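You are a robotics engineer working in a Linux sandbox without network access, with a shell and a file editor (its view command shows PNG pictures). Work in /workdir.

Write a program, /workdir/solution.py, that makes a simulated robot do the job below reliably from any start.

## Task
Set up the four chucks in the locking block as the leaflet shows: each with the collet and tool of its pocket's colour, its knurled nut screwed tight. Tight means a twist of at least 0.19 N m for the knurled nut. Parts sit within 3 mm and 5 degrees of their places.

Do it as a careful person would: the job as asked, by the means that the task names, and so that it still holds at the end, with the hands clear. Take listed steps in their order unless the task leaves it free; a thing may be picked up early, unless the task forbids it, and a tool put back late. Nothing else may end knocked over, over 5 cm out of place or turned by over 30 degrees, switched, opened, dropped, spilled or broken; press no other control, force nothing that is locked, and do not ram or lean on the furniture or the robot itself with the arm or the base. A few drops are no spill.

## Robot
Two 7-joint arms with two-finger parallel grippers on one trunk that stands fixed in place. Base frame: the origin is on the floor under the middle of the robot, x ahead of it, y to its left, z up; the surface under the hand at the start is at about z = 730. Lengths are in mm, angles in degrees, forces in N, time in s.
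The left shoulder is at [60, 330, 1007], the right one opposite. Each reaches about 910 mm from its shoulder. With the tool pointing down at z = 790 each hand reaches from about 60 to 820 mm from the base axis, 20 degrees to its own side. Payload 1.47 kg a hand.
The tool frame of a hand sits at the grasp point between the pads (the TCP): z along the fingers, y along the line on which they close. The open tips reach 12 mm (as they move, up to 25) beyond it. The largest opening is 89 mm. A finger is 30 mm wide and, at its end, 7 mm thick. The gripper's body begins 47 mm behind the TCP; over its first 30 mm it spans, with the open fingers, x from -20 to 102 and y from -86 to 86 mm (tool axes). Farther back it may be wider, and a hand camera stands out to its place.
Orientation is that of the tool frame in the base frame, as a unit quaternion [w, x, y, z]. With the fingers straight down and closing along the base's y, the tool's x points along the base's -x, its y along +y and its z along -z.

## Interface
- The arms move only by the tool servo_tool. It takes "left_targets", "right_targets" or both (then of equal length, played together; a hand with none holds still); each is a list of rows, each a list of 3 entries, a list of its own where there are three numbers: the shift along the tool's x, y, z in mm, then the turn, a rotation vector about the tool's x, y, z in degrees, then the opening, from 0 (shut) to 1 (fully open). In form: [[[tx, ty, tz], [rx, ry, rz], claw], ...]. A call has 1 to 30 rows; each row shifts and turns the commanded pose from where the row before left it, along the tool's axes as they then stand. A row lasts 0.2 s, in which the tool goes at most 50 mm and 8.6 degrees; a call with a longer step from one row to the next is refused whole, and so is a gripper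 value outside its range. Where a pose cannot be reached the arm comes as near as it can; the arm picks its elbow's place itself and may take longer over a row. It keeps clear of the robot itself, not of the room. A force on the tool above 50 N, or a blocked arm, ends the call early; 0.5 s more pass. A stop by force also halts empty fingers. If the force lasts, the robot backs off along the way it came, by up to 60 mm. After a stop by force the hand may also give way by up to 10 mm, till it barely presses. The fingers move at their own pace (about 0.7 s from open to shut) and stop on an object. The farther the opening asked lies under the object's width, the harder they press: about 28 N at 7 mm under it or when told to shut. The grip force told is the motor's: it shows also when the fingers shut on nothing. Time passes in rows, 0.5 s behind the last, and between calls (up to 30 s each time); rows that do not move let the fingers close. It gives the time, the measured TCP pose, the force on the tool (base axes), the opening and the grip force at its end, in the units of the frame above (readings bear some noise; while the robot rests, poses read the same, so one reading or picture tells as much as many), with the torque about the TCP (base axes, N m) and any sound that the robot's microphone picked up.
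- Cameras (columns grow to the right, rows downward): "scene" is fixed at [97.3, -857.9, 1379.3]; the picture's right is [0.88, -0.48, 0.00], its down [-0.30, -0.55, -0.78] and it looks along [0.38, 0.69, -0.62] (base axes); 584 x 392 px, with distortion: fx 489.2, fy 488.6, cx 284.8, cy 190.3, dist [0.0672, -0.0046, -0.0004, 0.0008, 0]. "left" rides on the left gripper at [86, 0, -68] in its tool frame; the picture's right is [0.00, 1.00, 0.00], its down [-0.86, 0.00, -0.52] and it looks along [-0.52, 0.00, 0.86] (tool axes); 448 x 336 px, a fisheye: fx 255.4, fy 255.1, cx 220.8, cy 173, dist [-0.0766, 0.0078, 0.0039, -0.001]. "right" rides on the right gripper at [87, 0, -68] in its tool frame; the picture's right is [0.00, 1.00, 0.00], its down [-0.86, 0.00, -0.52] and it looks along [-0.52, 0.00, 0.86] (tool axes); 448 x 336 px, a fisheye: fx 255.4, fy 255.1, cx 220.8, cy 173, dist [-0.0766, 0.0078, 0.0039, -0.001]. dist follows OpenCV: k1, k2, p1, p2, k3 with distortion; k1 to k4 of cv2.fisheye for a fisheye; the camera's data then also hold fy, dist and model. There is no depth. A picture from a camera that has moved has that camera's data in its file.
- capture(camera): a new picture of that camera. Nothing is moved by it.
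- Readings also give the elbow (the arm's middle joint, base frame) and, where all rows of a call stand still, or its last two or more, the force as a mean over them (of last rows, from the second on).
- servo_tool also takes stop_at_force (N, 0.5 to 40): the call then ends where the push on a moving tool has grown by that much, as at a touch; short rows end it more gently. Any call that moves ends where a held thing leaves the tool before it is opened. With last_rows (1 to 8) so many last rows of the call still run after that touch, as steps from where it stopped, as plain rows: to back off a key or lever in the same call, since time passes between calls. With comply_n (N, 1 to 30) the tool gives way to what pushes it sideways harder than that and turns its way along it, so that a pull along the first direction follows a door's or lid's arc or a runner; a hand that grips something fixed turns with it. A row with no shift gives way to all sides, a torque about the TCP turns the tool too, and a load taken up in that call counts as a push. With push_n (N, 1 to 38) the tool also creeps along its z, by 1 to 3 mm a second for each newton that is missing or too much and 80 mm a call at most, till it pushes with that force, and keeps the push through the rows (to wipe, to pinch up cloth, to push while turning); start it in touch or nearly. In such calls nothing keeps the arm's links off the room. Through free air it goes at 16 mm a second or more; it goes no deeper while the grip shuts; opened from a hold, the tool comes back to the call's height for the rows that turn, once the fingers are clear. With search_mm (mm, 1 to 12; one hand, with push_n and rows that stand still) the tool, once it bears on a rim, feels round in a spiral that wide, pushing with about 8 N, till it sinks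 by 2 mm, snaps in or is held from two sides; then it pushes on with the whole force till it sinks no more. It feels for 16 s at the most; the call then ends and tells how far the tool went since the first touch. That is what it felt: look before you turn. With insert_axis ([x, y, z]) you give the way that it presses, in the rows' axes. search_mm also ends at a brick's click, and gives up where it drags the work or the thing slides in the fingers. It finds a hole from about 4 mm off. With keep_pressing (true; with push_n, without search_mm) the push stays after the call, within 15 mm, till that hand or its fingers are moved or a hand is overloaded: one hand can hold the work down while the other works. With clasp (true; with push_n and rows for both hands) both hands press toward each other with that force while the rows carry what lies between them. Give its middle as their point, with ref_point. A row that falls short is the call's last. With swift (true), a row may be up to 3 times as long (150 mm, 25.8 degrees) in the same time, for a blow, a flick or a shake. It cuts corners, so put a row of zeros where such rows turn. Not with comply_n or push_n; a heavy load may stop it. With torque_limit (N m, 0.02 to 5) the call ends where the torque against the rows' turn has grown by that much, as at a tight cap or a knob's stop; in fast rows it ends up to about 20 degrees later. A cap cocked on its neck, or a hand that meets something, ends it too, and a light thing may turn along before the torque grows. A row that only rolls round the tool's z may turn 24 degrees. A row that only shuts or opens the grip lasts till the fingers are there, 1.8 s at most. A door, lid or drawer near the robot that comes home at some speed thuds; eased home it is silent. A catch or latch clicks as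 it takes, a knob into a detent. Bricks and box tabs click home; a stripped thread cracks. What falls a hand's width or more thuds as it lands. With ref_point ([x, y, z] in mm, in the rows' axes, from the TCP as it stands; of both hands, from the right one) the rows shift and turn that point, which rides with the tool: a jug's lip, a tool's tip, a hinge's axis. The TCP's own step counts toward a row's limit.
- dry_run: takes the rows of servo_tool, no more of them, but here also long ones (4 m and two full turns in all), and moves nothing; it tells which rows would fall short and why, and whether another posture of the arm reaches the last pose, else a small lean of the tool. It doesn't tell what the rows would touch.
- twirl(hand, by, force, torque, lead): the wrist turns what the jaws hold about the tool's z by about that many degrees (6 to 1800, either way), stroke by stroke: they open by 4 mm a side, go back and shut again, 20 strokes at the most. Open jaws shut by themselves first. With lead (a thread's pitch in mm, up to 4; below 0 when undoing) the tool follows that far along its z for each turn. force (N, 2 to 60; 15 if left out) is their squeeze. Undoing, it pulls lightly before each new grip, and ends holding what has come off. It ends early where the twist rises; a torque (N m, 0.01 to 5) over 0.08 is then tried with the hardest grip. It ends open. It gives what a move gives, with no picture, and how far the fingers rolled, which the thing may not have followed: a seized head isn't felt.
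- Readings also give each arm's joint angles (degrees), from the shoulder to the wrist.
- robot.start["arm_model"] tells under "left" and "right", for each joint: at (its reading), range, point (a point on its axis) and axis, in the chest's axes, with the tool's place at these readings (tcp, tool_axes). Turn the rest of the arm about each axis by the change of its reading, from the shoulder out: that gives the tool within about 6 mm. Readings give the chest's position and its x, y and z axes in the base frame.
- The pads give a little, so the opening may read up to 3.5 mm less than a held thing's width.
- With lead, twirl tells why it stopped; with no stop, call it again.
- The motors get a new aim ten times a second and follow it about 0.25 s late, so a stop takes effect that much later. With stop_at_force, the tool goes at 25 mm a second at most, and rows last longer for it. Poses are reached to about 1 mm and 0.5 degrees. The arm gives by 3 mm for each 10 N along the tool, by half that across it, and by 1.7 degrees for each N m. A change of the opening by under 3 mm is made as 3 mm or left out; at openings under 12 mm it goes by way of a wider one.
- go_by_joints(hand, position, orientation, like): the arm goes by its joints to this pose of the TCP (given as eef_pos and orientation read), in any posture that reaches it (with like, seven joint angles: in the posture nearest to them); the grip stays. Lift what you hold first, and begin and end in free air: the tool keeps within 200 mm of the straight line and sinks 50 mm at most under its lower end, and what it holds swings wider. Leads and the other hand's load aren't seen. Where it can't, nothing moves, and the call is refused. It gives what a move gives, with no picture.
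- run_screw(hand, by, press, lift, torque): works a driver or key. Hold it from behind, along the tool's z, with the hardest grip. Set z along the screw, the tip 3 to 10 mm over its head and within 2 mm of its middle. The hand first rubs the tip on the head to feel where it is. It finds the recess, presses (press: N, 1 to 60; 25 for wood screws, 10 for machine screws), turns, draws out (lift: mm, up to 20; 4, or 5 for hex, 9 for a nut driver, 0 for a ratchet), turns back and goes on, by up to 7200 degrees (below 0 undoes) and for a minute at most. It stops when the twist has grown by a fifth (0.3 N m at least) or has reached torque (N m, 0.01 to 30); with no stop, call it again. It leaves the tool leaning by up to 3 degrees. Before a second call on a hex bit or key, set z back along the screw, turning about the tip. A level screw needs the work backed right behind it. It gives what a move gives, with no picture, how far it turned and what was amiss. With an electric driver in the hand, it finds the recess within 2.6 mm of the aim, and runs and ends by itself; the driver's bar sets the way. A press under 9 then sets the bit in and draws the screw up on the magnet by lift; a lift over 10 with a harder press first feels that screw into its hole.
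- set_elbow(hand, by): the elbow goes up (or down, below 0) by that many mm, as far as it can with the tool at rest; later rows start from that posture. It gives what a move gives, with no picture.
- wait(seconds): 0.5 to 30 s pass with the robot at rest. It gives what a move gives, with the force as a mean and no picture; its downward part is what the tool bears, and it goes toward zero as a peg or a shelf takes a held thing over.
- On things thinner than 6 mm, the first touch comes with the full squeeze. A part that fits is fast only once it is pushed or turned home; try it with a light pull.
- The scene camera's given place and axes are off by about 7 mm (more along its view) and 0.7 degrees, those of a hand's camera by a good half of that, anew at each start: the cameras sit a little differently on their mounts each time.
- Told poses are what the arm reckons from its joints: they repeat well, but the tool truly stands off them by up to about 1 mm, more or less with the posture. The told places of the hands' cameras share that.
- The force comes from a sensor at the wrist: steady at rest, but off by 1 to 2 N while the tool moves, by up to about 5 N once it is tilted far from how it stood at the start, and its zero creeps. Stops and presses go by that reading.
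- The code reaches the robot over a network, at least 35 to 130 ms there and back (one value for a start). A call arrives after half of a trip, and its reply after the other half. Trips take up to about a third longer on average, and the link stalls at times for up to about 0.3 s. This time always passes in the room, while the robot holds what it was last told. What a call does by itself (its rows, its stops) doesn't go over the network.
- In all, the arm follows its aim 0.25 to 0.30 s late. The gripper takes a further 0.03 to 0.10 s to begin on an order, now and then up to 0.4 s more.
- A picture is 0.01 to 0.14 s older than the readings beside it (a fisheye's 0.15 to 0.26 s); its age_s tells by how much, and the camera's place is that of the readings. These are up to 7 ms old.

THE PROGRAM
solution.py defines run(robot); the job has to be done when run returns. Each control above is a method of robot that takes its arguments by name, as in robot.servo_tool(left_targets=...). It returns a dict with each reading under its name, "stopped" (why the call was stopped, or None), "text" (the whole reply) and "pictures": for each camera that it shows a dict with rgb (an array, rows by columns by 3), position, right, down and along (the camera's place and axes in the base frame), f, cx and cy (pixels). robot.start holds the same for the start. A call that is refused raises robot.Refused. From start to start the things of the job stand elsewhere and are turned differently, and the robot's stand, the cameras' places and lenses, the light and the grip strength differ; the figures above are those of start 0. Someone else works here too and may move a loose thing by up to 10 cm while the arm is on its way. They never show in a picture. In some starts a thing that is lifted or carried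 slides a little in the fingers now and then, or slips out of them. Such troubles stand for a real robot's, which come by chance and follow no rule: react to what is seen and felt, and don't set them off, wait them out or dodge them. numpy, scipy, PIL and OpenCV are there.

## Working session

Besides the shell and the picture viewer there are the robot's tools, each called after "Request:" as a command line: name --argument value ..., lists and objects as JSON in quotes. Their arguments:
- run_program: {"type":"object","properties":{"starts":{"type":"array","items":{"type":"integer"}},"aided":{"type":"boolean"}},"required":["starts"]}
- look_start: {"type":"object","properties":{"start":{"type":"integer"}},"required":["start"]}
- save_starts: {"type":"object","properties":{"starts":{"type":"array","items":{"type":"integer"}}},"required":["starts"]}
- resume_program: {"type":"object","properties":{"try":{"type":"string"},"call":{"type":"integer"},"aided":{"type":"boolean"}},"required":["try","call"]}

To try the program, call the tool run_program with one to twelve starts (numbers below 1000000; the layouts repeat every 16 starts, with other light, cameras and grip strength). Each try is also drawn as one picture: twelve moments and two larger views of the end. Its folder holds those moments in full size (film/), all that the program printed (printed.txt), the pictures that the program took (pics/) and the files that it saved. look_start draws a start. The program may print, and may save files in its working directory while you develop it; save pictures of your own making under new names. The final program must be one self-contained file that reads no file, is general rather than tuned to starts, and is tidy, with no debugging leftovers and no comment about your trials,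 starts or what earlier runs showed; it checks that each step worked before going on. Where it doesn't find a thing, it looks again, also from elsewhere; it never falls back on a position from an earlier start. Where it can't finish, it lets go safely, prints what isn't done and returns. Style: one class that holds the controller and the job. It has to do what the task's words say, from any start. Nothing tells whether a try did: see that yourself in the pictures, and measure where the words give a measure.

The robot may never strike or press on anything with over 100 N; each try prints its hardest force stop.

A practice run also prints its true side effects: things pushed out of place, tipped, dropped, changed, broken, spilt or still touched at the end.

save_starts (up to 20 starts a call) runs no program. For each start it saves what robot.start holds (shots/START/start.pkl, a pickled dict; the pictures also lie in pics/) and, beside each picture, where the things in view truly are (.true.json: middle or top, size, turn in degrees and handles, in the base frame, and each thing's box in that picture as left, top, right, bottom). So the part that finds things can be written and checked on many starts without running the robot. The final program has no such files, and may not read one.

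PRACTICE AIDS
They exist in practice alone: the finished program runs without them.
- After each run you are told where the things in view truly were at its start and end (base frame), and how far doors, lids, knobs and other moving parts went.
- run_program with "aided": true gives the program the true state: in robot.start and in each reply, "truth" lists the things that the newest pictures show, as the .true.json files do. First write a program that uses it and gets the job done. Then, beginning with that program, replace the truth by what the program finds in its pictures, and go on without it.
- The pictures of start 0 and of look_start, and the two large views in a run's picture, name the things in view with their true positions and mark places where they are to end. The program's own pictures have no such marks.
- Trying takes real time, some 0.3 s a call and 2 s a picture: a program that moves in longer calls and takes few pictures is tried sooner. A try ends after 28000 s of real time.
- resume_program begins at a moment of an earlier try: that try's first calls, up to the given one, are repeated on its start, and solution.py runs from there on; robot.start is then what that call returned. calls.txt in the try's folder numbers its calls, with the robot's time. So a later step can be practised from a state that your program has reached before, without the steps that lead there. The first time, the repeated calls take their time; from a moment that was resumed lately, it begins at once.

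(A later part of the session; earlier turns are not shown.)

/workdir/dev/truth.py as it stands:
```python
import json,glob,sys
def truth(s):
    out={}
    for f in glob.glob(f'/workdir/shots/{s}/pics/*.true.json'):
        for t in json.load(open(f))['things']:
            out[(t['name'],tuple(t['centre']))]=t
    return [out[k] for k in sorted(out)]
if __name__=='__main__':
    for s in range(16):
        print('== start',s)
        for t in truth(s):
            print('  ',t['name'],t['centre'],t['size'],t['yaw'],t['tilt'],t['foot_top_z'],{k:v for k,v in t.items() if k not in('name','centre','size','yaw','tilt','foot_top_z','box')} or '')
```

View /workdir/dev/t.png

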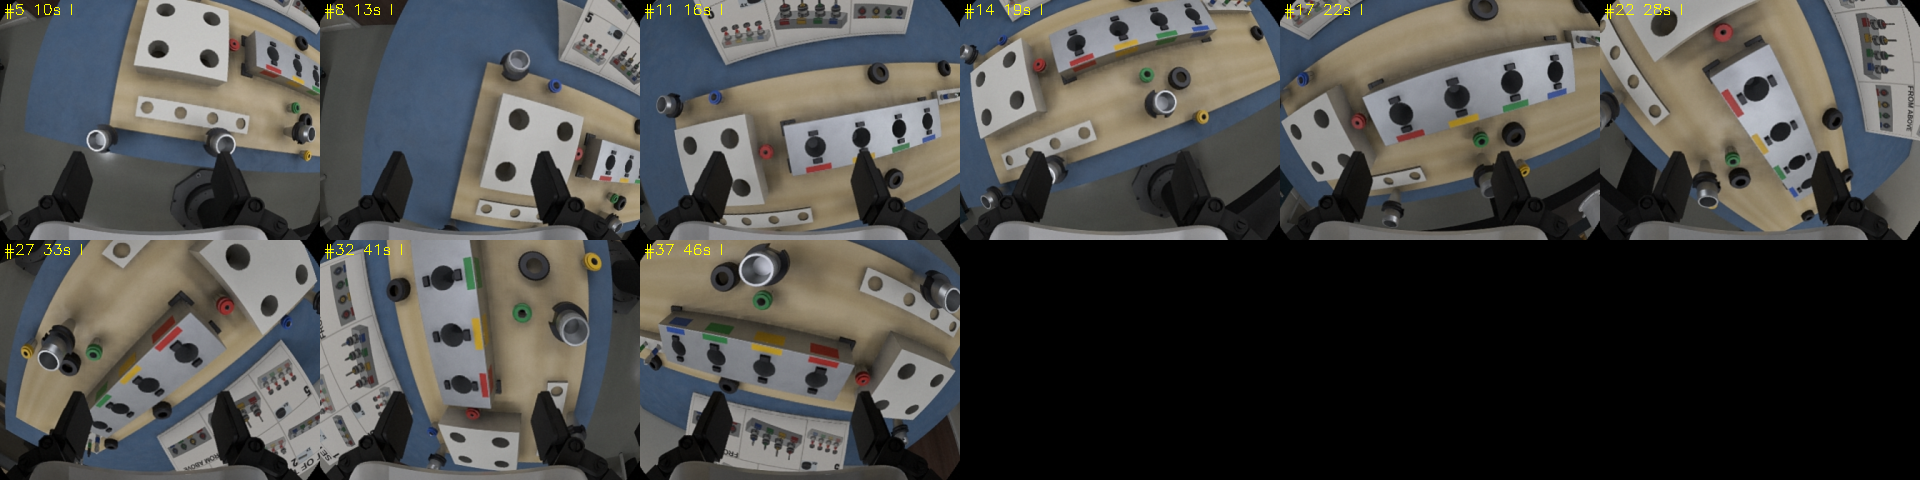

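```bash
cd /workdir && cat src/s0_head.py && sed -n 150,208p src/s1_geom.py && sed -n 1,92p src/s2_see.py && sed -n 1,50p src/s4_class.py && sed -n 150,251p src/s5_move.py
```

```text
"""Set up four collet chucks in the locking block: chucks, collets, tools, then nuts.

Lengths are in mm and angles in degrees. A pose is a 4 x 4 matrix. Unless said otherwise it is given in
the site frame, whose origin lies on the board under the middle of the block, with y along the block.
A part's own frame has its origin at the end that goes in first, z along its axis and, for a chuck,
x through the two slots of its flange.
"""
from functools import lru_cache
from itertools import product
from types import SimpleNamespace as Record

import cv2
import numpy as np
from scipy import ndimage
from scipy.optimize import least_squares
from scipy.spatial.transform import Rotation

cv2.setNumThreads(1)

SIDES = {'left': 1, 'right': -1}
FULL_OPENING = 88.8
UP = np.array([0.0, 0.0, 1.0])

RED, YELLOW, GREEN, BLUE, BLACK, STEEL, TABLE, WOOD, WHITE, GREY, FLANK, UNKNOWN = range(12)
COLOURS = ('red', 'yellow', 'green', 'blue')

# The fixtures on the board: x range, y range, top, and what the top and the sides look like.
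TABLE_TOP, BLOCK_TOP, STAND_TOP = -12.0, 54.0, 51.5
BOARD = (-190, 130, -400, 400, 0.0, WOOD, WOOD)
BLOCK = (-40, 40, -155, 155, BLOCK_TOP, GREY, FLANK)
STAND = (-84, 69, 211, 364, STAND_TOP, WHITE, FLANK)
STRIP = (-163, -127, 137, 353, 7.5, WHITE, FLANK)
RACK = (24, 56, -371, -189, 24.0, WHITE, FLANK)
POCKETS = [(0.0, 112.5 - 75 * k) for k in range(4)]
RACK_HOLES = [(40.0, y) for y in (-305, -355, -255, -205)]
STAND_HOLES = list(product((-50.0, 35.0), (245.0, 330.0)))
STRIP_HOLES = [(-145.0, 155.0 + 60 * k) for k in range(4)]
KEYS = [(x - 3.8, x + 3.8, y - 7.3, y + 7.3, BLOCK_TOP + 5, BLACK, BLACK)
        for x in (-21.3, 21.3) for _, y in POCKETS]
CLAMPS = [(x - 13, x + 13, y - 13, y + 13, 10.0, BLACK, BLACK) for x in (-34, 34) for y in (-150, 150)]
FIXTURES = [BOARD, BLOCK, STAND, STRIP, RACK] + KEYS + CLAMPS
TABLE_EDGES = ((-240, -630), (500, 630))
# A part that is carried high keeps this far from the table's near edge, so that it stays on the table if it falls.
EDGE_BERTH = 125
LEAFLET = Record(width=420.0, length=304.0, lean=30.0)

# Outlines of the parts, round from the lower end: radius, height, and the look from there to the next.
OUTLINES = {
    ('chuck', None): ((0, 0, STEEL), (8.5, 0, STEEL), (16.2, 48.4, BLACK), (22.8, 48.6, BLACK), (22.9, 64.2, BLACK),
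                      (16.1, 64.7, STEEL), (15.2, 92.5, STEEL), (12.8, 92.5, UNKNOWN), (9.8, 69, UNKNOWN),
                      (0, 69, UNKNOWN)),
    ('nut', None): ((16.5, 0, BLACK), (19.5, 0, BLACK), (20.7, 1.5, BLACK), (21, 17.1, BLACK), (18.2, 22.4, BLACK),
                    (10.3, 22.4, BLACK), (11.8, 18.5, BLACK), (15.5, 12, BLACK), (16.5, 0, BLACK)),
    **{('collet', c): ((r, 0, STEEL), (9, 0, STEEL), (12.3, 22.8, c), (12.5, 30.2, c), (9.9, 30.2, c), (9.9, 34.4, c),
                       (r + 0.25, 33.8, UNKNOWN), (r, 0, UNKNOWN)) for c, r in enumerate((3, 4, 5, 6))},
    **{('tool', c): ((0, 0, STEEL), (r, 0, STEEL), (r, 36, c), (r, 52, STEEL), (r, end - point, STEEL), (0, end, STEEL))
       for c, r, end, point in ((RED, 3, 92, 2), (YELLOW, 4, 94, 1), (BLUE, 6, 82, 6))},
    ('tool', GREEN): ((0, 0, STEEL), (5, 0, STEEL), (5, 36, GREEN), (5, 52, BLACK), (5, 70, BLACK), (2, 71, BLACK),
                      (2, 78, BLACK), (0, 78, BLACK)),
}
SLOT_HALF_WIDTH, SLOT_FLOOR = 8.2, ((16.2, 48.4, BLACK), (16.1, 64.7, BLACK))

# How each material shows in a picture: the middle and the spread of its tints (see tints).
TINTS = (
    (RED, (-0.6, 0.63, -0.14), (0.35, 0.2, 0.08)), (YELLOW, (-0.35, 0.1, 0.6), (0.33, 0.045, 0.2)),
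    (GREEN, (-0.62, -0.55, 0.2), (0.33, 0.17, 0.09)), (BLUE, (-0.6, -0.3, -0.63), (0.33, 0.1, 0.11)),
    (BLACK, (-1.4, -0.01, -0.06), (0.33, 0.03, 0.06)), (BLACK, (-1.3, -0.06, -0.17), (0.33, 0.025, 0.04)),
    (BLACK, (-0.92, -0.095, -0.235), (0.25, 0.022, 0.025)),
    (STEEL, (-0.5, -0.01, -0.03), (0.18, 0.025, 0.04)), (STEEL, (-0.45, -0.057, -0.136), (0.27, 0.025, 0.04)),
    (STEEL, (-0.25, -0.1, -0.21), (0.36, 0.022, 0.03)), (STEEL, (-0.6, -0.17, -0.28), (0.28, 0.045, 0.05)),
    (TABLE, (-0.43, -0.28, -0.39), (0.12, 0.028, 0.025)), (TABLE, (-0.75, -0.24, -0.34), (0.2, 0.04, 0.04)),
    (WOOD, (-0.03, 0.0, 0.0), (0.14, 0.012, 0.025)), (WOOD, (-0.5, 0.012, 0.02), (0.22, 0.018, 0.03)),
    (WHITE, (0.2, -0.08, -0.176), (0.14, 0.014, 0.02)), (GREY, (0.1, -0.1, -0.227), (0.17, 0.014, 0.02)),
    (FLANK, (-0.45, -0.026, -0.073), (0.2, 0.022, 0.04)),
)
SHADES = np.array([-0.6, -0.35, -0.6, -0.6, -1.3, -0.6, -0.45, -0.1, 0.1, 0.0, -0.45, -0.45])
FULL_EVIDENCE = 25
# The shares of a part's contour that must have an edge on them for it to be still there, and to be newly found.
PRESENT_SHARE, SURE_SHARE = 0.28, 0.36
# Each part is sought by its most telling patch: the patch's height along the part's axis.
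PATCH_HEIGHT = {'chuck': 56.0, 'collet': 29.0, 'tool': 44.0, 'nut': 11.0}
# For each kind, in the leaflet's order: how far it may swing in the fingers, the height of its lower end once seated,
# the push that it gets, and, counted from the seat, where a try begins, where it is home, where it can no longer
# fall out, and where it may be let go.
KINDS = {
    'chuck': Record(swing=96, seat=6.0, push=10.0, mouth=9.0, home=2.5, caught=9.0, drop=0.0),
    'collet': Record(swing=24, seat=76.0, push=4.0, mouth=16.0, home=13.0, caught=13.0, drop=12.0),
    'tool': Record(swing=16, seat=76.0, push=4.0, mouth=36.5, home=22.0, caught=22.0, drop=8.0),
    'nut': Record(swing=24, seat=93.0, push=5.0, mouth=8.0, home=2.5, caught=2.5, drop=0.5),
}
# Where each kind may be held: the stretch for the pads, the heights to aim at, how far the fingertips reach past the
# aim, the height about which it then swings, a cost, and a further cost for a part that lies and would swing there.
HANDLES = {
    'chuck': (Record(zone=(66, 92), aims=(80, 85), depths=(3, 6, 11), pivot=82, cost=0, droop=80),
              Record(zone=(49, 64), aims=(56,), depths=(11, 16), pivot=56, cost=5, droop=0),
              Record(zone=(40, 48), aims=(29, 31, 33, 35, 37, 39), depths=(3, 6, 11), pivot=44, cost=60, droop=0)),
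    'collet': (Record(zone=(24, 30), aims=(28.5, 32, 25, 21), depths=(3, 6, 11), pivot=27, cost=0, droop=0),),
    'tool': (Record(zone=(46, 70), aims=(62,), depths=(3, 6, 11), pivot=66, cost=0, droop=0),
             Record(zone=(2, 36), aims=(38, 16), depths=(3, 6, 11), pivot=27, cost=25, droop=0)),
    'nut': (Record(zone=(3, 17), aims=(14, 11), depths=(3, 6, 11), pivot=12, cost=0, droop=0),),
}
# Where a part that catches is tried next: shifts toward and across the camera, and a turn about its axis.
SHIFTED_TRIES = [(x, y, 0) for x, y in ((0, 0), (-1.5, 0), (1.5, 0), (0, 1.4), (0, -1.4), (-3, 0), (3, 0), (-1.7, 1.5),
                                        (1.7, -1.5), (-1.7, -1.5), (1.7, 1.5), (-4.5, 0), (4.5, 0))]
TURNED_TRIES = [(0, 0, turn) for turn in (0, 3, -3, 6, -6, 9, -9)]
THREAD_LEAD, NUT_TRAVEL, NUT_TWIST = 1.5, 5.0, 0.3
# The tool's height as each spell of turning begins, and the lowest at which the palm stays over the tools' tips.
TWIRL_HEIGHTS, TWIRL_FLOOR = (130, 127, 127, 127, 127, 127), 125
# The gripper's body, its camera and the wrist, as boxes in the tool frame.
BODY_BOXES = [((-20, -55, -80), (20, 55, -47)), ((66, -23, -95), (106, 23, -50)), ((-39, -60, -150), (39, 60, -77)),
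              ((30, -14, -165), (98, 14, -92)), ((-46, -46, -290), (46, 46, -150))]
MAP_CORNER, MAP_SHAPE, MAP_CELL = np.array([-420, -760]), (500, 760), 2.0

# ---------------------------------------------------------------------------------------------- pictures

def project(view, points):
    """Pixel places of points in a hand camera's picture."""
    local = (points - view.eye[:3, 3]) @ view.eye[:3, :3]
    radius = np.hypot(local[..., 0], local[..., 1]) + 1e-9
    angle = np.minimum(np.arctan2(radius, local[..., 2]), 1.5)
    f, centre, dist = view.lens
    square = angle * angle
    scale = angle * (1 + square * (dist[0] + square * (dist[1] + square * (dist[2] + square * dist[3])))) / radius
    return local[..., :2] * scale[..., None] * f + centre


@lru_cache(4)
def lens_rays(lens, shape):
    """The direction of each pixel in the camera's own axes."""
    f, centre, dist = lens
    plane = (grid(np.arange(shape[0]), np.arange(shape[1]))[:, ::-1] - centre) / f
    bent = angle = np.linalg.norm(plane, axis=1) + 1e-9
    for _ in range(12):
        angle = bent / np.polyval(list(dist[::-1]) + [1], angle ** 2)
    rays = np.column_stack([plane * (np.sin(angle) / bent)[:, None], np.cos(angle)])
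    return rays.reshape(shape + (3,)).astype(np.float32)


def sample(image, pixels, border=0):
    """An image's values at pixel places of any shape."""
    flat = pixels.reshape(-1, 2).astype(np.float32)
    padded = np.resize(flat, (len(flat) // 256 + 1, 256, 2))
    values = cv2.remap(image, padded, None, cv2.INTER_LINEAR, borderValue=border)
    return values.reshape((-1,) + image.shape[2:])[:len(flat)].reshape(pixels.shape[:-1] + image.shape[2:])


def hull_mask(view, clouds):
    """The pixels that any of some convex clouds of points covers."""
    mask = np.zeros(view.rgb.shape[:2], np.uint8)
    for cloud in clouds:
        cv2.fillConvexPoly(mask, cv2.convexHull(np.round(project(view, cloud)).astype(np.int32)), 1)
    return mask > 0


def matched_edges(view, contour, reach):
    """Those of a contour's points that have an edge within some pixels: the points, the edges, their normals."""
    pixels = project(view, contour[:, :3])
    normals = unit(project(view, contour[:, :3] + 0.1 * contour[:, 3:]) - pixels)[:, ::-1] * (-1, 1)
    steps = np.arange(-reach - 1, reach + 1.01, 0.5)
    profile = sample(view.smooth, pixels[:, None] + steps[:, None] * normals[:, None]).astype(np.float32) / 256
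    slope = np.linalg.norm(profile[:, 2:] - profile[:, :-2], axis=2)
    peak, rows = slope[:, 1:-1].argmax(1) + 1, np.arange(len(pixels))
    before, top, after = slope[rows, peak - 1], slope[rows, peak], slope[rows, peak + 1]
    offset = steps[peak + 1] + 0.25 * np.clip((before - after) / np.minimum(before - 2 * top + after, -1e-6), -2, 2)
    edges = pixels + offset[:, None] * normals
    found = (top >= before) & (top >= after) & (top > 6) & (sample(view.clear, edges) > 0)
    return contour[found, :3], edges[found], normals[found]


def edge_misses(view, points, edges, normals):
    return np.sum((project(view, points) - edges) * normals, 1)


def fixture_contour():
    """The edges of the fixtures' tops, as points with tangents."""
    pieces = []
    for x0, x1, y0, y1, z, _, _ in (BOARD, BLOCK, STAND, STRIP, RACK):
        pieces += [line((x, y0, z), (x, y1, z), (y1 - y0) // 16) for x in (x0, x1)]
        pieces += [line((x0, y, z), (x1, y, z), (x1 - x0) // 12) for y in (y0, y1)]
    for x, y in POCKETS:
        rim = circle((x, y, BLOCK_TOP), 15.8, 24)
        pieces += [rim[np.abs(rim[:, 0]) < 12], line((-29, y - 17, BLOCK_TOP), (-29, y + 17, BLOCK_TOP), 6)]
        pieces += [line((-31, y + side, BLOCK_TOP), (-37, y + side, BLOCK_TOP), 2) for side in (-20, 20)]
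    pieces += [circle((x, y, STAND_TOP), 16.2, 12) for x, y in STAND_HOLES]
    return np.vstack(pieces)


def fixture_backdrop(view, leaflet):
    """For each pixel, how far off the bare table, fixture or leaflet is, and what it looks like there."""
    origin = view.eye[:3, 3]
    rays = view.rays.reshape(-1, 3) @ view.eye[:3, :3].T.astype(np.float32) + np.float32(1e-9)
    depth = np.float32(TABLE_TOP - origin[2]) / np.minimum(rays[:, 2], -0.05)
    look = np.full(len(rays), TABLE, np.uint8)
    for box in FIXTURES:
        skin = box_skin((box[0], box[2], TABLE_TOP), (box[1], box[3], box[4]), 60)
        near = np.flatnonzero(cv2.dilate(hull_mask(view, [skin]).astype(np.uint8), None, iterations=2))
        distance, on_top = cast_on_box(box, origin, rays[near])
        first = distance < depth[near]
        depth[near[first]], look[near[first]] = distance[first], np.where(on_top[first], box[5], box[6])
    x, y, z = (origin.astype(np.float32) + depth[:, None] * rays).T
    (x0, y0), (x1, y1) = TABLE_EDGES
    look[(x < x0 + 5) | (x > x1) | (y < y0 + 5) | (y > y1 - 5)] = UNKNOWN
    for holes, top, radius, inside in ((POCKETS, BLOCK_TOP, 15.8, BLACK), (STAND_HOLES, STAND_TOP, 16.2, UNKNOWN),
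                                       (STRIP_HOLES, STRIP[4], 10.7, FLANK), (RACK_HOLES, RACK[4], 6, UNKNOWN)):
        level = np.flatnonzero(np.abs(z - top) < 0.1)
        for hole in holes:
            look[level[np.hypot(x[level] - hole[0], y[level] - hole[1]) < radius]] = inside
    for colour, (_, middle) in enumerate(POCKETS):
        look[(np.abs(y - middle) < 20) & (np.abs(x + 35) < 6) & (z > BLOCK_TOP - 30) & (z < BLOCK_TOP + 1)] = colour
    if leaflet is not None:
        local, heading = carried(inverse(leaflet), origin), rays @ leaflet[:3, :3].astype(np.float32)
        distance = -local[0] / np.maximum(heading[:, 0], 1e-3)
        across, up = local[1] + distance * heading[:, 1], local[2] + distance * heading[:, 2]
        met = (distance > 0) & (distance < depth) & (np.abs(across) < LEAFLET.width / 2 + 5) & (up < LEAFLET.length)
        depth[met], look[met] = distance[met], UNKNOWN
    return depth.reshape(view.clear.shape), look.reshape(view.clear.shape)


def sprite(view, part):
    """The pixels round a part in a view, with its depth and look at each."""
    cloud = carried(part.pose, skin_of(part.model, 8.0))
    where = np.nonzero(cv2.dilate(hull_mask(view, [cloud]).astype(np.uint8), None))
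    eye = inverse(part.pose) @ view.eye
    return (where,) + cast_on_part(part.model, eye[:3, 3], view.rays[where] @ eye[:3, :3].T, part.slots_known)


def tints(rgb, wood):
    """Brightness and two hue ratios of colours, as logarithms and against the colour of the board."""
    ratio = np.log((rgb + np.float32(12)) / (np.float32(wood) + 12))
    return ratio @ np.array([[1 / 3, 1, 0], [1 / 3, -1, 1], [1 / 3, 0, -1]], np.float32)


def make_view(hand, picture, width):
    """A picture with its lens, the told place of its camera and the pixels that the fingers leave clear."""
    rgb = np.ascontiguousarray(picture['rgb'], np.uint8)
    mount = pose(picture['position'])
    mount[:3, :3] = Rotation.from_matrix(np.column_stack([picture[k] for k in ('right', 'down', 'along')])).as_matrix()
    lens = (picture['f'], picture['fy']), (picture['cx'], picture['cy']), tuple(picture['dist'])
    smooth = (cv2.GaussianBlur(rgb.astype(np.float32), (0, 0), 0.8) * 256).astype(np.uint16)
    return Record(hand=hand, rgb=rgb, smooth=smooth, mount=mount, lens=lens, width=width,
                  rays=lens_rays(lens, rgb.shape[:2]))


def clear_pixels(view, tool, margin):
    """Where a picture shows neither the hand's own fingers nor the dark rim of the lens."""
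    clouds = [carried(tool, box_skin(low, high, 12)) for low, high in finger_boxes(view.width)]
    hidden = hull_mask(view, clouds).astype(np.uint8)
    hidden[-12:] = 1
    hidden[view.rays[..., 2] < 0.52] = 1
    hidden[0] = hidden[:, [0, -1]] = 1
    return 1 - cv2.dilate(hidden, None, iterations=margin)


def likeness(view, wood):
    """For each material, ten times the log likelihood of each pixel."""
    tint = np.moveaxis(tints(view.smooth / np.float32(256), wood), -1, 0)
    density = np.full((UNKNOWN + 1,) + view.clear.shape, 1, np.float32)
    for material, middle, spread in TINTS:
        square = sum(((t - m) / s) ** 2 for t, m, s in zip(tint, middle, spread))
        density[material] += (1 + square / 6) ** -4.5 / np.float32(np.prod(spread))
    return (10 * np.log(density)).astype(np.int8)




class ChuckSetter:
    """Finds the parts with the hand cameras and puts them together in the leaflet's order."""

    def __init__(self, robot):
        self.robot = robot
        self.state = dict(robot.start)
        self.arms = robot.start['arm_model']
        self.chest = pose(self.state['chest position'])
        self.chest[:3, :3] = np.transpose(self.state['chest axes'])
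        self.opening = {hand: min(self.state[hand + '_width'], FULL_OPENING) for hand in SIDES}
        # Each arm reckons its own place a little differently, so each has its own idea of where the site is.
        self.site = {hand: pose((500, 0, 742)) for hand in SIDES}
        self.camera_error = {hand: np.zeros(6) for hand in SIDES}
        self.camera_seat = {hand: inverse(self.told_pose(hand)) @ self.start_view(hand).mount for hand in SIDES}
        self.woods = {hand: [] for hand in SIDES}
        self.leaflet = None
        self.parts = []
        self.stacks = [[] for _ in POCKETS]
        self.tight = [False for _ in POCKETS]
        self.load = None
        self.parked = set()
        self.failures = []
        self.nudges = []
        self.jolted = False

    def told_pose(self, hand):
        w, x, y, z = self.state[hand + '_orientation']
        return pose(self.state[hand + '_eef_pos'], Rotation.from_quat([x, y, z, w]).as_rotvec(degrees=True))

    def tool(self, hand):
        return inverse(self.site[hand]) @ self.told_pose(hand)

    def width(self, hand):
        return self.state[hand + '_width']

    def joints(self, hand):
        return np.array(self.state[hand + '_joint angles'])

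    def start_view(self, hand):
        return make_view(hand, self.robot.start['pictures'][hand], self.robot.start[hand + '_width'])

    # ------------------------------------------------------------------------------------------ the site

    def aim(self, view):
        """Place a view's camera in the site by what is known so far."""
        error, mount = self.camera_error[view.hand], inverse(self.site[view.hand]) @ view.mount
        view.eye, view.tool = mount @ pose(error[:3], error[3:]), mount @ inverse(self.camera_seat[view.hand])
        view.clear = clear_pixels(view, view.tool, 2 if error.any() else 12)
        self.parked.add(hand)

    # ------------------------------------------------------------------------------------------ looking

    def snap(self, hand):
        """A new view from where a hand is, once it has come to rest."""
        self.call('wait', seconds=0.5)
        return make_view(hand, self.call('capture', camera=hand)['pictures'][hand], self.width(hand))

    def viewpoints(self, hand, point, choices):
        """Tool poses that have a point in the picture's middle, for choices of distance, turn and outward lean."""
        shoulder = carried(inverse(self.site[hand]) @ self.chest, self.arms[hand]['point'][0])
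        bearing = np.degrees(np.arctan2(*(point - shoulder)[1::-1]))
        frames = []
        for distance, turn, lean in choices:
            frame = turned('z', bearing) @ turned('y', -lean) @ turned('z', 180 + SIDES[hand] * turn) @ turned('y', 180)
            frames.append(pose(point - carried(frame @ self.camera_seat[hand], distance * UP)) @ frame)
        return np.array(frames)

    def view_of(self, hand, point, distance, turn, lean):
        """A list with the view of a point taken that way, or an empty one if the arm can't get there."""
        goal = self.viewpoints(hand, np.array(point, float), [(distance, turn, lean)])
        if not self.postures(hand, goal)[1][0]:
            return []
        self.travel(hand, goal[0])
        return [self.snap(hand)]

    def nearer_hand(self, point):
        return 'left' if carried(self.site['left'], point)[1] > 0 else 'right'

    def close_views(self, point, count, views=(), target=None):
        """Add near and open views of a point to those given, each from another side, till there are so many."""
        views, hand = list(views), self.nearer_hand(point)
        choices = grid((190, 240, 300), np.arange(-150, 151, 30), (0, 20, 40, 55))
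        goals, ground = self.viewpoints(hand, point, choices), self.ground(wary=True)
        joints, reached = self.postures(hand, goals)
        room = np.minimum(room_over(ground.far, goals, np.vstack([body_points(), finger_points(89)])[::9]),
                          self.arm_room(hand, ground, joints)[1])
        eyes = (goals @ self.camera_seat[hand])[:, :3, 3]
        sight = np.linspace(point, eyes, 60, axis=1)[:, 3:]
        hidden = (sight[..., 2] < terrain(self.leaflet, self.others(target)).wide[map_cells(sight)]).sum(1)
        plain = choices[:, 0] / 12 + strain(joints) / 3 + 6 * hidden.clip(max=4)
        plain += np.maximum(angle_between(eyes - point, UP) - 32, 0) / 2 + np.where(reached & (room > 15), 0, np.inf)
        while len(views) < count:
            cost = plain + np.abs(joints - self.joints(hand)).max(1) / 40
            for view in views:
                cost += np.maximum(45 - angle_between(eyes - point, view.eye[:3, 3] - point), 0) / 2
            if not np.isfinite(cost).any():
                raise RuntimeError('the %s hand has no place to look from' % hand)
            self.travel(hand, goals[cost.argmin()])
            self.set_fingers(hand, FULL_OPENING)
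            views.append(self.read(self.snap(hand)))
        return views

    def table_views(self, hand, turn=0):
        """Views straight down on a hand's half of the table."""
        side, views = SIDES[hand], []
        self.set_fingers(hand, FULL_OPENING)
        for x, y in ((-120, 330), (70, 390), (70, 130), (-120, 110)):
            views += self.view_of(hand, (x, side * y, TABLE_TOP), 330, turn, 30 if turn == 0 else 15)
        return views

    def site_views(self, hand):
        """Views of a hand's half of the table and, from all sides, of the block."""
        views = self.table_views(hand)
        for turn, lean in ((0, 5), (80, 15), (150, 10), (-80, 15), (-150, 10)):
            views += self.view_of(hand, (0, 75 * SIDES[hand], BLOCK_TOP), 230, turn, lean)
        return views

    def feel_height(self, hand):
        """Touch the block's top with the fingertips, and put the site at that height."""
        spot = np.array([0, 75.0 * SIDES[hand], BLOCK_TOP])
        goals = np.array([pose(spot, turn * UP) @ turned('y', 180) @ pose(-finger_tip(0) * UP) for turn in (0, 180)])
        joints, reached = self.postures(hand, goals)
        goal = goals[np.argmin(strain(joints) + 1000 * ~reached)]
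        self.travel(hand, raised(goal, 120))
        self.set_fingers(hand, 0.0)
        if not self.lower(hand, raised(goal, 10), step=5.0) and self.lower(hand, raised(goal, -10), 3.0, 0.6):
            self.call('wait', seconds=0.5)
            self.site[hand] = self.site[hand] @ pose(UP * (self.tool(hand) - goal)[2, 3])
        self.glide(hand, raised(goal, 120))
        self.set_fingers(hand, FULL_OPENING)

    def survey(self):
        """Find the block, set the cameras right by it, and find the leaflet and the parts."""
        views = [self.start_view(hand) for hand in SIDES]
        for hand, x in product(SIDES, (-50, 100)):
            if self.find_block(views):
                break
            views += self.view_of(hand, (x, 120 * SIDES[hand], TABLE_TOP), 400, 0, 30)
        else:
            if not self.find_block(views):
                raise RuntimeError('the locking block is not to be seen')
        for hand in SIDES:
            self.site[hand] = self.site['left']
            views += self.site_views(hand)
            own = [view for view in views if view.hand == hand]
            self.calibrate_afresh(hand, own)
            self.feel_height(hand)
            self.calibrate(hand, own, 0.01)
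        self.find_leaflet([self.read(view) for view in views])
        self.detect([self.read(view) for view in views])
```

```bash
cd /workdir && cat dev/rv.py dev/mkck.py src/make.sh src/dev_tail.py; cat dev/ed.py
```

```text
# views of a run: rv.Run(dir).view(call)
from ds import *
import os
class Run:
    def __init__(s,d,ck='end'):
        s.d=d=d if d.startswith('/') else '/workdir/runs/'+d
        s.J=ChuckSetter.__new__(ChuckSetter); vars(s.J).update(pickle.load(open(f'{d}/ck_{ck}.pkl','rb')))
        s.rec=pickle.load(open(f'{d}/rec.pkl','rb')) if os.path.exists(f'{d}/rec.pkl') else []
        caps=[int(l.split()[0]) for l in open(f'{d}/calls.txt') if l.strip().endswith('capture')]
        pics=[f for f in sorted(glob.glob(f'{d}/pics/*.png'),key=lambda f:int(os.path.basename(f).split('_')[0])) if not os.path.basename(f).startswith('000_')]
        s.pic=dict(zip(caps[::-1],pics[::-1]))
        if int(os.path.basename(d)[:3])<=23:
            ref=[int(l.split()[0][1:]) for l in open(d+'/log.txt') if ' refused ' in l]
            for r in s.rec: r['pic']=(r['pic'][0]-sum(x<r['pic'][0] for x in ref),r['pic'][1])
    def view(s,call,width=88.8):
        f=s.pic[call]; hand='left' if 'left' in os.path.basename(f) else 'right'
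        v=s.J.read(make_view(hand,load_pic(f),width)); v.file=f; return v
def draw(v,parts,c,half=40,size=420,fix=True,im=None):
    im,T=crop(v,v.rgb if im is None else im,c,half,size); im=np.ascontiguousarray(im)
    stage(v,parts)
    for k,p in enumerate(parts):
        for u in T(project(v,contour_of(p,v)[:,:3])): cv2.circle(im,tuple((u*4).round().astype(int)),4,(0,255,255) if k else (255,0,255),-1,cv2.LINE_AA,2)
    if fix:
        for u in T(project(v,fixture_contour()[:,:3])): cv2.circle(im,tuple((u*4).round().astype(int)),4,(255,128,0),-1,cv2.LINE_AA,2)
    return im
def show(ims,cols=4):
    while len(ims)%cols: ims=ims+[0*ims[0]]
    cv2.imwrite('/workdir/dev/t.png',np.vstack([np.hstack(ims[i:i+cols]) for i in range(0,len(ims),cols)])[...,::-1])
def part_of(r,key='after'): return Record(model=r['model'],pose=r[key] if r[key] is not None else r['before'],slots_known=r['slots'],seated=False)
# mkck.py run start last_survey_call : a checkpoint built offline from a clean run's survey pictures
from rv import *
def build(run,st,nsurvey=26):
    d='/workdir/runs/'+run; J=setter(st)
    pics=[f for f in sorted(glob.glob(f'{d}/pics/*.png'),key=lambda f:int(os.path.basename(f).split('_')[0])) if not os.path.basename(f).startswith('000_')]
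    V=[J.start_view(h) for h in SIDES]+[make_view('left' if 'left' in os.path.basename(f) else 'right',load_pic(f),88.8) for f in pics[:nsurvey]]
    assert J.find_block(V)
    for h in SIDES:
        J.site[h]=J.site['left'].copy(); own=[v for v in V if v.hand==h]; J.calibrate_afresh(h,own); J.site[h][2,3]=742; print(J.calibrate(h,own,0.01),J.site[h][:3,3])
    J.find_leaflet([J.read(v) for v in V]); J.detect([J.read(v) for v in V]); print(J.missing())
    return J
def save(J,f):
    d={k:v for k,v in vars(J).items() if k not in('robot','state')}; d['state']={k:v for k,v in J.state.items() if k!='pictures'}; pickle.dump(d,open(f,'wb'))
def seat(J,test):
    for kind in KINDS:
        for p in J.parts:
            if p.model[0]==kind and test(p) and J.final_seats(p): J.stack_up(p,J.final_seats(p)[0])
if __name__=='__main__':
    for run,st,tools,c,yaw in (('025_start100',100,(1,3),(53,60,3),-8),('025_start103',103,(1,2,3),(45,94,6),0)):
        J=build(run,st,18); seat(J,lambda p:p.model[0] in('chuck','collet') or p.model[0]=='tool' and p.model[1] in tools)
        p=[p for p in J.parts if p.model==('tool',0)][0]; p.pose=new_part(p.model,np.array(c,float),carried(turned('z',-yaw),(0,1.,0))).pose
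        J.parked={'right'}; save(J,f'/workdir/runs/{run}/ck_end.pkl')
        s=J.plan_nudge(p); print(J.plan_for(p),s)
#!/bin/bash
# make.sh: build dev/sol.py;  make.sh dev: solution.py with logging;  make.sh go: clean solution.py
cd /workdir/src && cat s[0-9]*.py > /workdir/dev/sol.py && python -m py_compile /workdir/dev/sol.py || exit 1
if [ "$1" = go ]; then grep -v 'self\.log(\|self\.checkpoint(' /workdir/dev/sol.py > /workdir/solution.py; fi
if [ "$1" = dev ]; then cat /workdir/dev/sol.py dev_tail.py > /workdir/solution.py; fi


# ======================= development only =======================
import pickle as _pk, time as _tm, os as _os, traceback as _tb
np.set_printoptions(suppress=True, linewidth=220, precision=1)
_LOG = open('log.txt', 'w')
import builtins as _b
def print(*a, file=None, flush=None):
    _b.print(*a, file=_LOG, flush=True)
    if file is None: _b.print(*a)
_TN = {'twist drill': 0, 'reamer': 1, 'edge finder': 2, 'spot drill': 3}
def _model(n):
    if n == 'collet chuck': return ('chuck', None)
    if n == 'knurled nut': return ('nut', None)
    if n in _TN: return ('tool', _TN[n])
    if n.endswith(' collet'): return ('collet', COLOURS.index(n.split()[0]))
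def centre_of(part): return carried(part.pose, UP * length_of(part.model) / 2)
class Dev(ChuckSetter):
    n = 0; last = None
    def call(self, control, **a):
        r = ChuckSetter.call(self, control, **a)
        self.n += 1
        for h in SIDES:
            if a.get('hand') == h or h + '_targets' in a: self.last = h
        if r.get('stopped') and 'as much as was asked' not in r['stopped']: print('   #%d STOP %s: %s' % (self.n, control, r['stopped'][:150]))
        for k in r:
            if 'sound' in k or 'heard' in k: print('   #%d %s %s' % (self.n, k, r[k]))
        return r
    slipped = (); rnd = None
    def sweep(self, hand, ground, goal, joints):
        f = '/workdir/dev/slip.txt'
        if self.load and _os.path.exists(f) and not getattr(self.load, 'drawn', False):
            self.load.drawn = True; P = eval(open(f).read()); kind = self.load.part.model[0]
            if self.rnd is None: self.rnd = np.random.default_rng(int(self.site['left'][1, 3] * 1000) % 9973 + P.get('seed', 0))
            if self.slipped.count(kind) < P.get('most', 2) and self.rnd.random() < P.get(kind, 0):
                self.slipped += (kind,); q = self.joints(hand); q = q + (joints - q) * self.rnd.uniform(0.15, 1) ** 2
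                ChuckSetter.sweep(self, hand, ground, self.arm_room(hand, ground, q[None])[0][0], q)
                print('SLIP', kind, centre_of(moved(self.load.part, self.tool(hand) @ self.load.hold)), file=_LOG)
                self.opening[hand] = self.width(hand) + 14
                self.servo(hand, [(self.rnd.normal(size=3) * (12, 12, 0), self.rnd.normal(size=3) * 2)] * 2); self.set_fingers(hand, 0.0)
                raise RuntimeError('simulated slip')
        ChuckSetter.sweep(self, hand, ground, goal, joints)
    def snap(self, hand):
        v = ChuckSetter.snap(self, hand); self.lastpic = (self.n, hand); return v
    def true(self, p):
        T = self.state.get('truth')
        if T is None: return None
        T = T['things'] if isinstance(T, dict) else T
        c = carried(self.site[self.last or 'left'], centre_of(p))
        C = [t for t in T if _model(t['name']) == p.model]
        return min(C, key=lambda t: np.linalg.norm(c - t['centre'])) if C else None
    def err(self, p):
        t = self.true(p); S = self.site[self.last or 'left']; tilt = angle_between(p.pose[:3, 2], UP)
        if t is None: return 'at %s tilt %.0f' % (centre_of(p), tilt)
        W = S @ p.pose; s = 'err %s tilt %.1f/%s' % (carried(S, centre_of(p)) - t['centre'], tilt, t['tilt'])
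        if p.model[0] == 'chuck': s += ' spin %.1f' % ((np.degrees(np.arctan2(W[1, 0], W[0, 0])) - t['yaw']) % 180 - 90)
        return s
    def log(self, tag, part, *a):
        h = self.last; s = ''; f = lambda v: ' '.join('%.2f' % x if x < 2 else '%.0f' % x for x in v)
        if part is None:
            print('#%d t%.0f %s' % (self.n, self.state['time_s'], tag), *[x.round(1 if tag != 'noway' else 3).tolist() if isinstance(x, np.ndarray) else x for x in a], file=_LOG); return
        if tag in ('track', 'hold', 'check'):
            d = inverse(self.tool(h))[:3, :3] @ (patch_of(a[0]) - patch_of(part))
            s = 'mv %s rot %s %s %s' % (d, turn_between(self.tool(h), a[0].pose @ inverse(part.pose) @ self.tool(h)), self.err(a[0]), f(a[1:]))
        elif tag == 'plan':
            m = a[0]; s = 'at %s tilt %.0f %s cost %.0f slant %d open %d -> %s %s' % (centre_of(part), angle_between(part.pose[:3, 2], UP), m.hand, m.cost, m.grip.slant, m.opening, m.seat.pose[:3, 3], m.seat.final)
        elif tag == 'shut': s = 'w %.1f g %.0f' % (self.width(h), self.state[h + '_grip_force'])
        elif tag in ('seen', 'found'): s = '%s %s %s' % (centre_of(part).round(), self.err(part), f(a))
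        else: s = ' '.join('%.1f' % x if isinstance(x, float) else str(x) for x in a)
        print('#%d t%.0f %s %s: %s' % (self.n, self.state['time_s'], tag, name_of(part), s), file=self.logfile(), flush=True)
        if tag in ('track', 'hold', 'check', 'seen', 'found'):
            fit = a[0] if tag in ('track', 'hold', 'check') else part
            self.rec.append(dict(tag=tag, pic=self.lastpic, model=part.model, before=part.pose.copy(), after=fit.pose.copy(), true=self.true(fit), width=self.width(h), values=a[fit is not part:],
                                 others=[Record(**vars(p)) for p in self.others(part)], slots=part.slots_known, pivot=self.load and self.load.grip.pivot))
    def succeeds(self, step, *a):
        def f():
            try: step(*a)
            except (ValueError, LookupError, cv2.error): print('BUG', _tb.format_exc()[-900:]); raise
        return ChuckSetter.succeeds(self, f)
    def logfile(self): return _LOG
    def checkpoint(self, tag):
        d = {k: v for k, v in vars(self).items() if k not in ('robot', 'state', 'rec', 'survey')}; d['state'] = {k: v for k, v in self.state.items() if k != 'pictures'}
        _pk.dump(d, open('ck_%s.pkl' % tag, 'wb')); print('== checkpoint', tag, 'call', self.n, 'cpu %.0f' % _tm.process_time(), file=_LOG)
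    def survey(self):
        ChuckSetter.survey(self)
        print('site', {h: s[:3, 3] for h, s in self.site.items()}, self.camera_error, 'leaflet', self.leaflet[:2, 3], 'missing', self.missing(), file=_LOG)
    def advance(self, part):
        self.checkpoint('%04d' % self.n)
        ChuckSetter.advance(self, part)
    def tighten(self, pocket):
        self.checkpoint('%04d' % self.n)
        ChuckSetter.tighten(self, pocket)
def run(robot):
    R = '/workdir/dev/resume.txt'; t0 = _tm.time()
    if _os.path.exists(R) and robot.start['time_s'] > 0:
        J = Dev.__new__(Dev); vars(J).update(_pk.load(open(open(R).read().strip(), 'rb'))); J.robot = robot; J.state.update(robot.start); J.survey = lambda: None
    else: J = Dev(robot)
    J.rec = []
    try: J.run()
    except Exception: print(_tb.format_exc()[-1200:])
    J.checkpoint('end'); _pk.dump(J.rec, open('rec.pkl', 'wb')); print('real %.0f s' % (_tm.time() - t0))
import os
os.chdir('/workdir/src')
def sub(f,a,b):
    s=open(f).read(); assert s.count(a)==1,(f,a[:60],s.count(a)); open(f,'w').write(s.replace(a,b))
def between(f,a,b,new):
    s=open(f).read(); assert s.count(a)==1,(f,a[:60],s.count(a)); i=s.index(a); j=s.index(b,i+1) if b else len(s); open(f,'w').write(s[:i]+new+s[j:])
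```

```bash
cd /workdir && cat dev/ds.py; ls runs/034_start133/pics; cat runs/034_start133/pics/000_left.json; ls shots
```

```text
# offline access to saved pictures
import sys,glob,json,pickle,re,numpy as np
sys.path.insert(0,'/workdir/dev')
from cam import load_pic
from truth import truth
import sol
from sol import *
np.set_printoptions(suppress=True,linewidth=200,precision=2)
def rundir(s): return f'/workdir/runs/012_start{s}' if s in (1,2,3,4) else f'/workdir/runs/013_start{s}'
def start(s): return pickle.load(open(f'/workdir/shots/{s}/start.pkl','rb'))
CAL=pickle.load(open('/workdir/dev/cal16.pkl','rb'))
CAMT=np.eye(4); CAMT[:3,:3]=np.array([[0,1,0],[-0.857,0,-0.5155],[-0.5155,0,0.857]]).T; CAMT[:3,3]=[86.6,0,-68.5]
def site(s):
    v=CAL[s]; return pose([v[0],v[1],v[2]-54.4],[0,0,v[3]])
def views(s):
    v=CAL[s]; out=[]
    for h,hand in enumerate(('left','right')):
        for f in sorted(glob.glob(rundir(s)+f'/pics/*_{hand}.png')):
            w=make_view(hand,load_pic(f),0 if s in (1,2,3,4) and '000_' not in f else 88.8)
            c=v[9+6*h:15+6*h]; w.eye=inverse(site(s))@w.mount@pose(c[:3],c[3:])
            w.clear=clear_pixels(w,inverse(site(s))@w.mount@inverse(CAMT),3); w.file=f
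            out.append(w)
    return out
TOOLN={'twist drill':0,'reamer':1,'edge finder':2,'spot drill':3}
def model_of(n):
    if n=='collet chuck': return ('chuck',None)
    if n=='knurled nut': return ('nut',None)
    if n in TOOLN: return ('tool',TOOLN[n])
    if n.endswith(' collet'): return ('collet',COLOURS.index(n.split()[0]))
def true_parts(s,S=None):
    out=[]; S=site(s) if S is None else S
    for t in truth(s):
        m=model_of(t['name'])
        if m is None: continue
        T=inverse(S)@pose(np.array(t['centre'])-UP*length_of(m)/2,[0,0,t['yaw']+90])
        out.append(Record(model=m,pose=T,tilt=t['tilt'],centre=carried(inverse(S),t['centre']),t=t))
    return out
PAL=np.array([[255,0,0],[255,220,0],[0,200,0],[0,0,255],[0,0,0],[150,150,170],[70,110,150],[200,170,120],[255,255,255],[190,190,200],[120,100,80],[255,0,255]],np.uint8)
def raw_views(s):
    return [make_view(hand,load_pic(f),0 if s in (1,2,3,4) and '000_' not in f else 88.8) for hand in ('left','right') for f in sorted(glob.glob(rundir(s)+f'/pics/*_{hand}.png'))]
def setter(s): return ChuckSetter(Record(start=start(s)))
def compare(J,T,tag=''):
    used=set(); out=[]
    for t in T:
        c=[(np.linalg.norm(centre_of(p)-t.centre),i) for i,p in enumerate(J.parts) if p.model==t.model]
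        if not c or min(c)[0]>25: out.append(f'{tag} MISSED {t.model} {t.centre.round()} tilt {t.tilt}'); continue
        i=min(c)[1]; used.add(i); p=J.parts[i]
        out.append((t,p,centre_of(p)-t.centre,angle_between(p.pose[:3,2],UP)))
    for i,p in enumerate(J.parts):
        if i not in used: out.append(f'{tag} EXTRA {p.model} {centre_of(p).round()} {getattr(p,"score",0)}')
    return out
def loaded(s):
    J=setter(s); J.site,J.camera_error,J.leaflet,J.parts=pickle.load(open(f'/workdir/dev/det{s}.pkl','rb'))
    V=[J.read(v) for v in raw_views(s)]
    return J,V
def crop(v,im,c,half=40,size=160):
    u=project(v,c); d=np.linalg.norm(v.eye[:3,3]-c); k=half/d*255/(size/2)
    M=np.array([[k,0,u[0]-k*size/2],[0,k,u[1]-k*size/2]])
    return cv2.warpAffine(im,M,(size,size),flags=cv2.WARP_INVERSE_MAP|cv2.INTER_CUBIC),lambda p:(p-M[:,2])/k
def centre_of(part): return carried(part.pose, UP * length_of(part.model) / 2)
ChuckSetter.log=lambda *a:None
000_left.json
000_left.png
000_right.json
000_right.png
000_scene.json
000_scene.png
007_left.json
007_left.png
010_left.json
010_left.png
014_left.json
014_left.png
017_left.json
017_left.png
021_left.json
021_left.png
027_left.json
027_left.png
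033_left.json
033_left.png
039_left.json
039_left.png
045_left.json
045_left.png
{"position": [337.3, 317.2, 1077.7], "right": [0.0022, 1.0, 0.002], "down": [0.8563, -0.0029, 0.5165], "along": [0.5165, 0.0006, -0.8563], "f": 255.4, "cx": 220.8, "cy": 173.0, "fy": 255.1, "dist": [-0.0766, 0.0078, 0.0039, -0.001], "model": "fisheye", "age_s": 0.19}0
1
10
100
101
103
11
12
13
14
15
2
3
4
5
6
7
8
9
```

Request:
save_starts --starts '[133,138]'

```text
shots/133: start.pkl, pics/000_scene.true.json, pics/000_right.true.json, pics/000_left.true.json
shots/138: start.pkl, pics/000_scene.true.json, pics/000_right.true.json, pics/000_left.true.json
```

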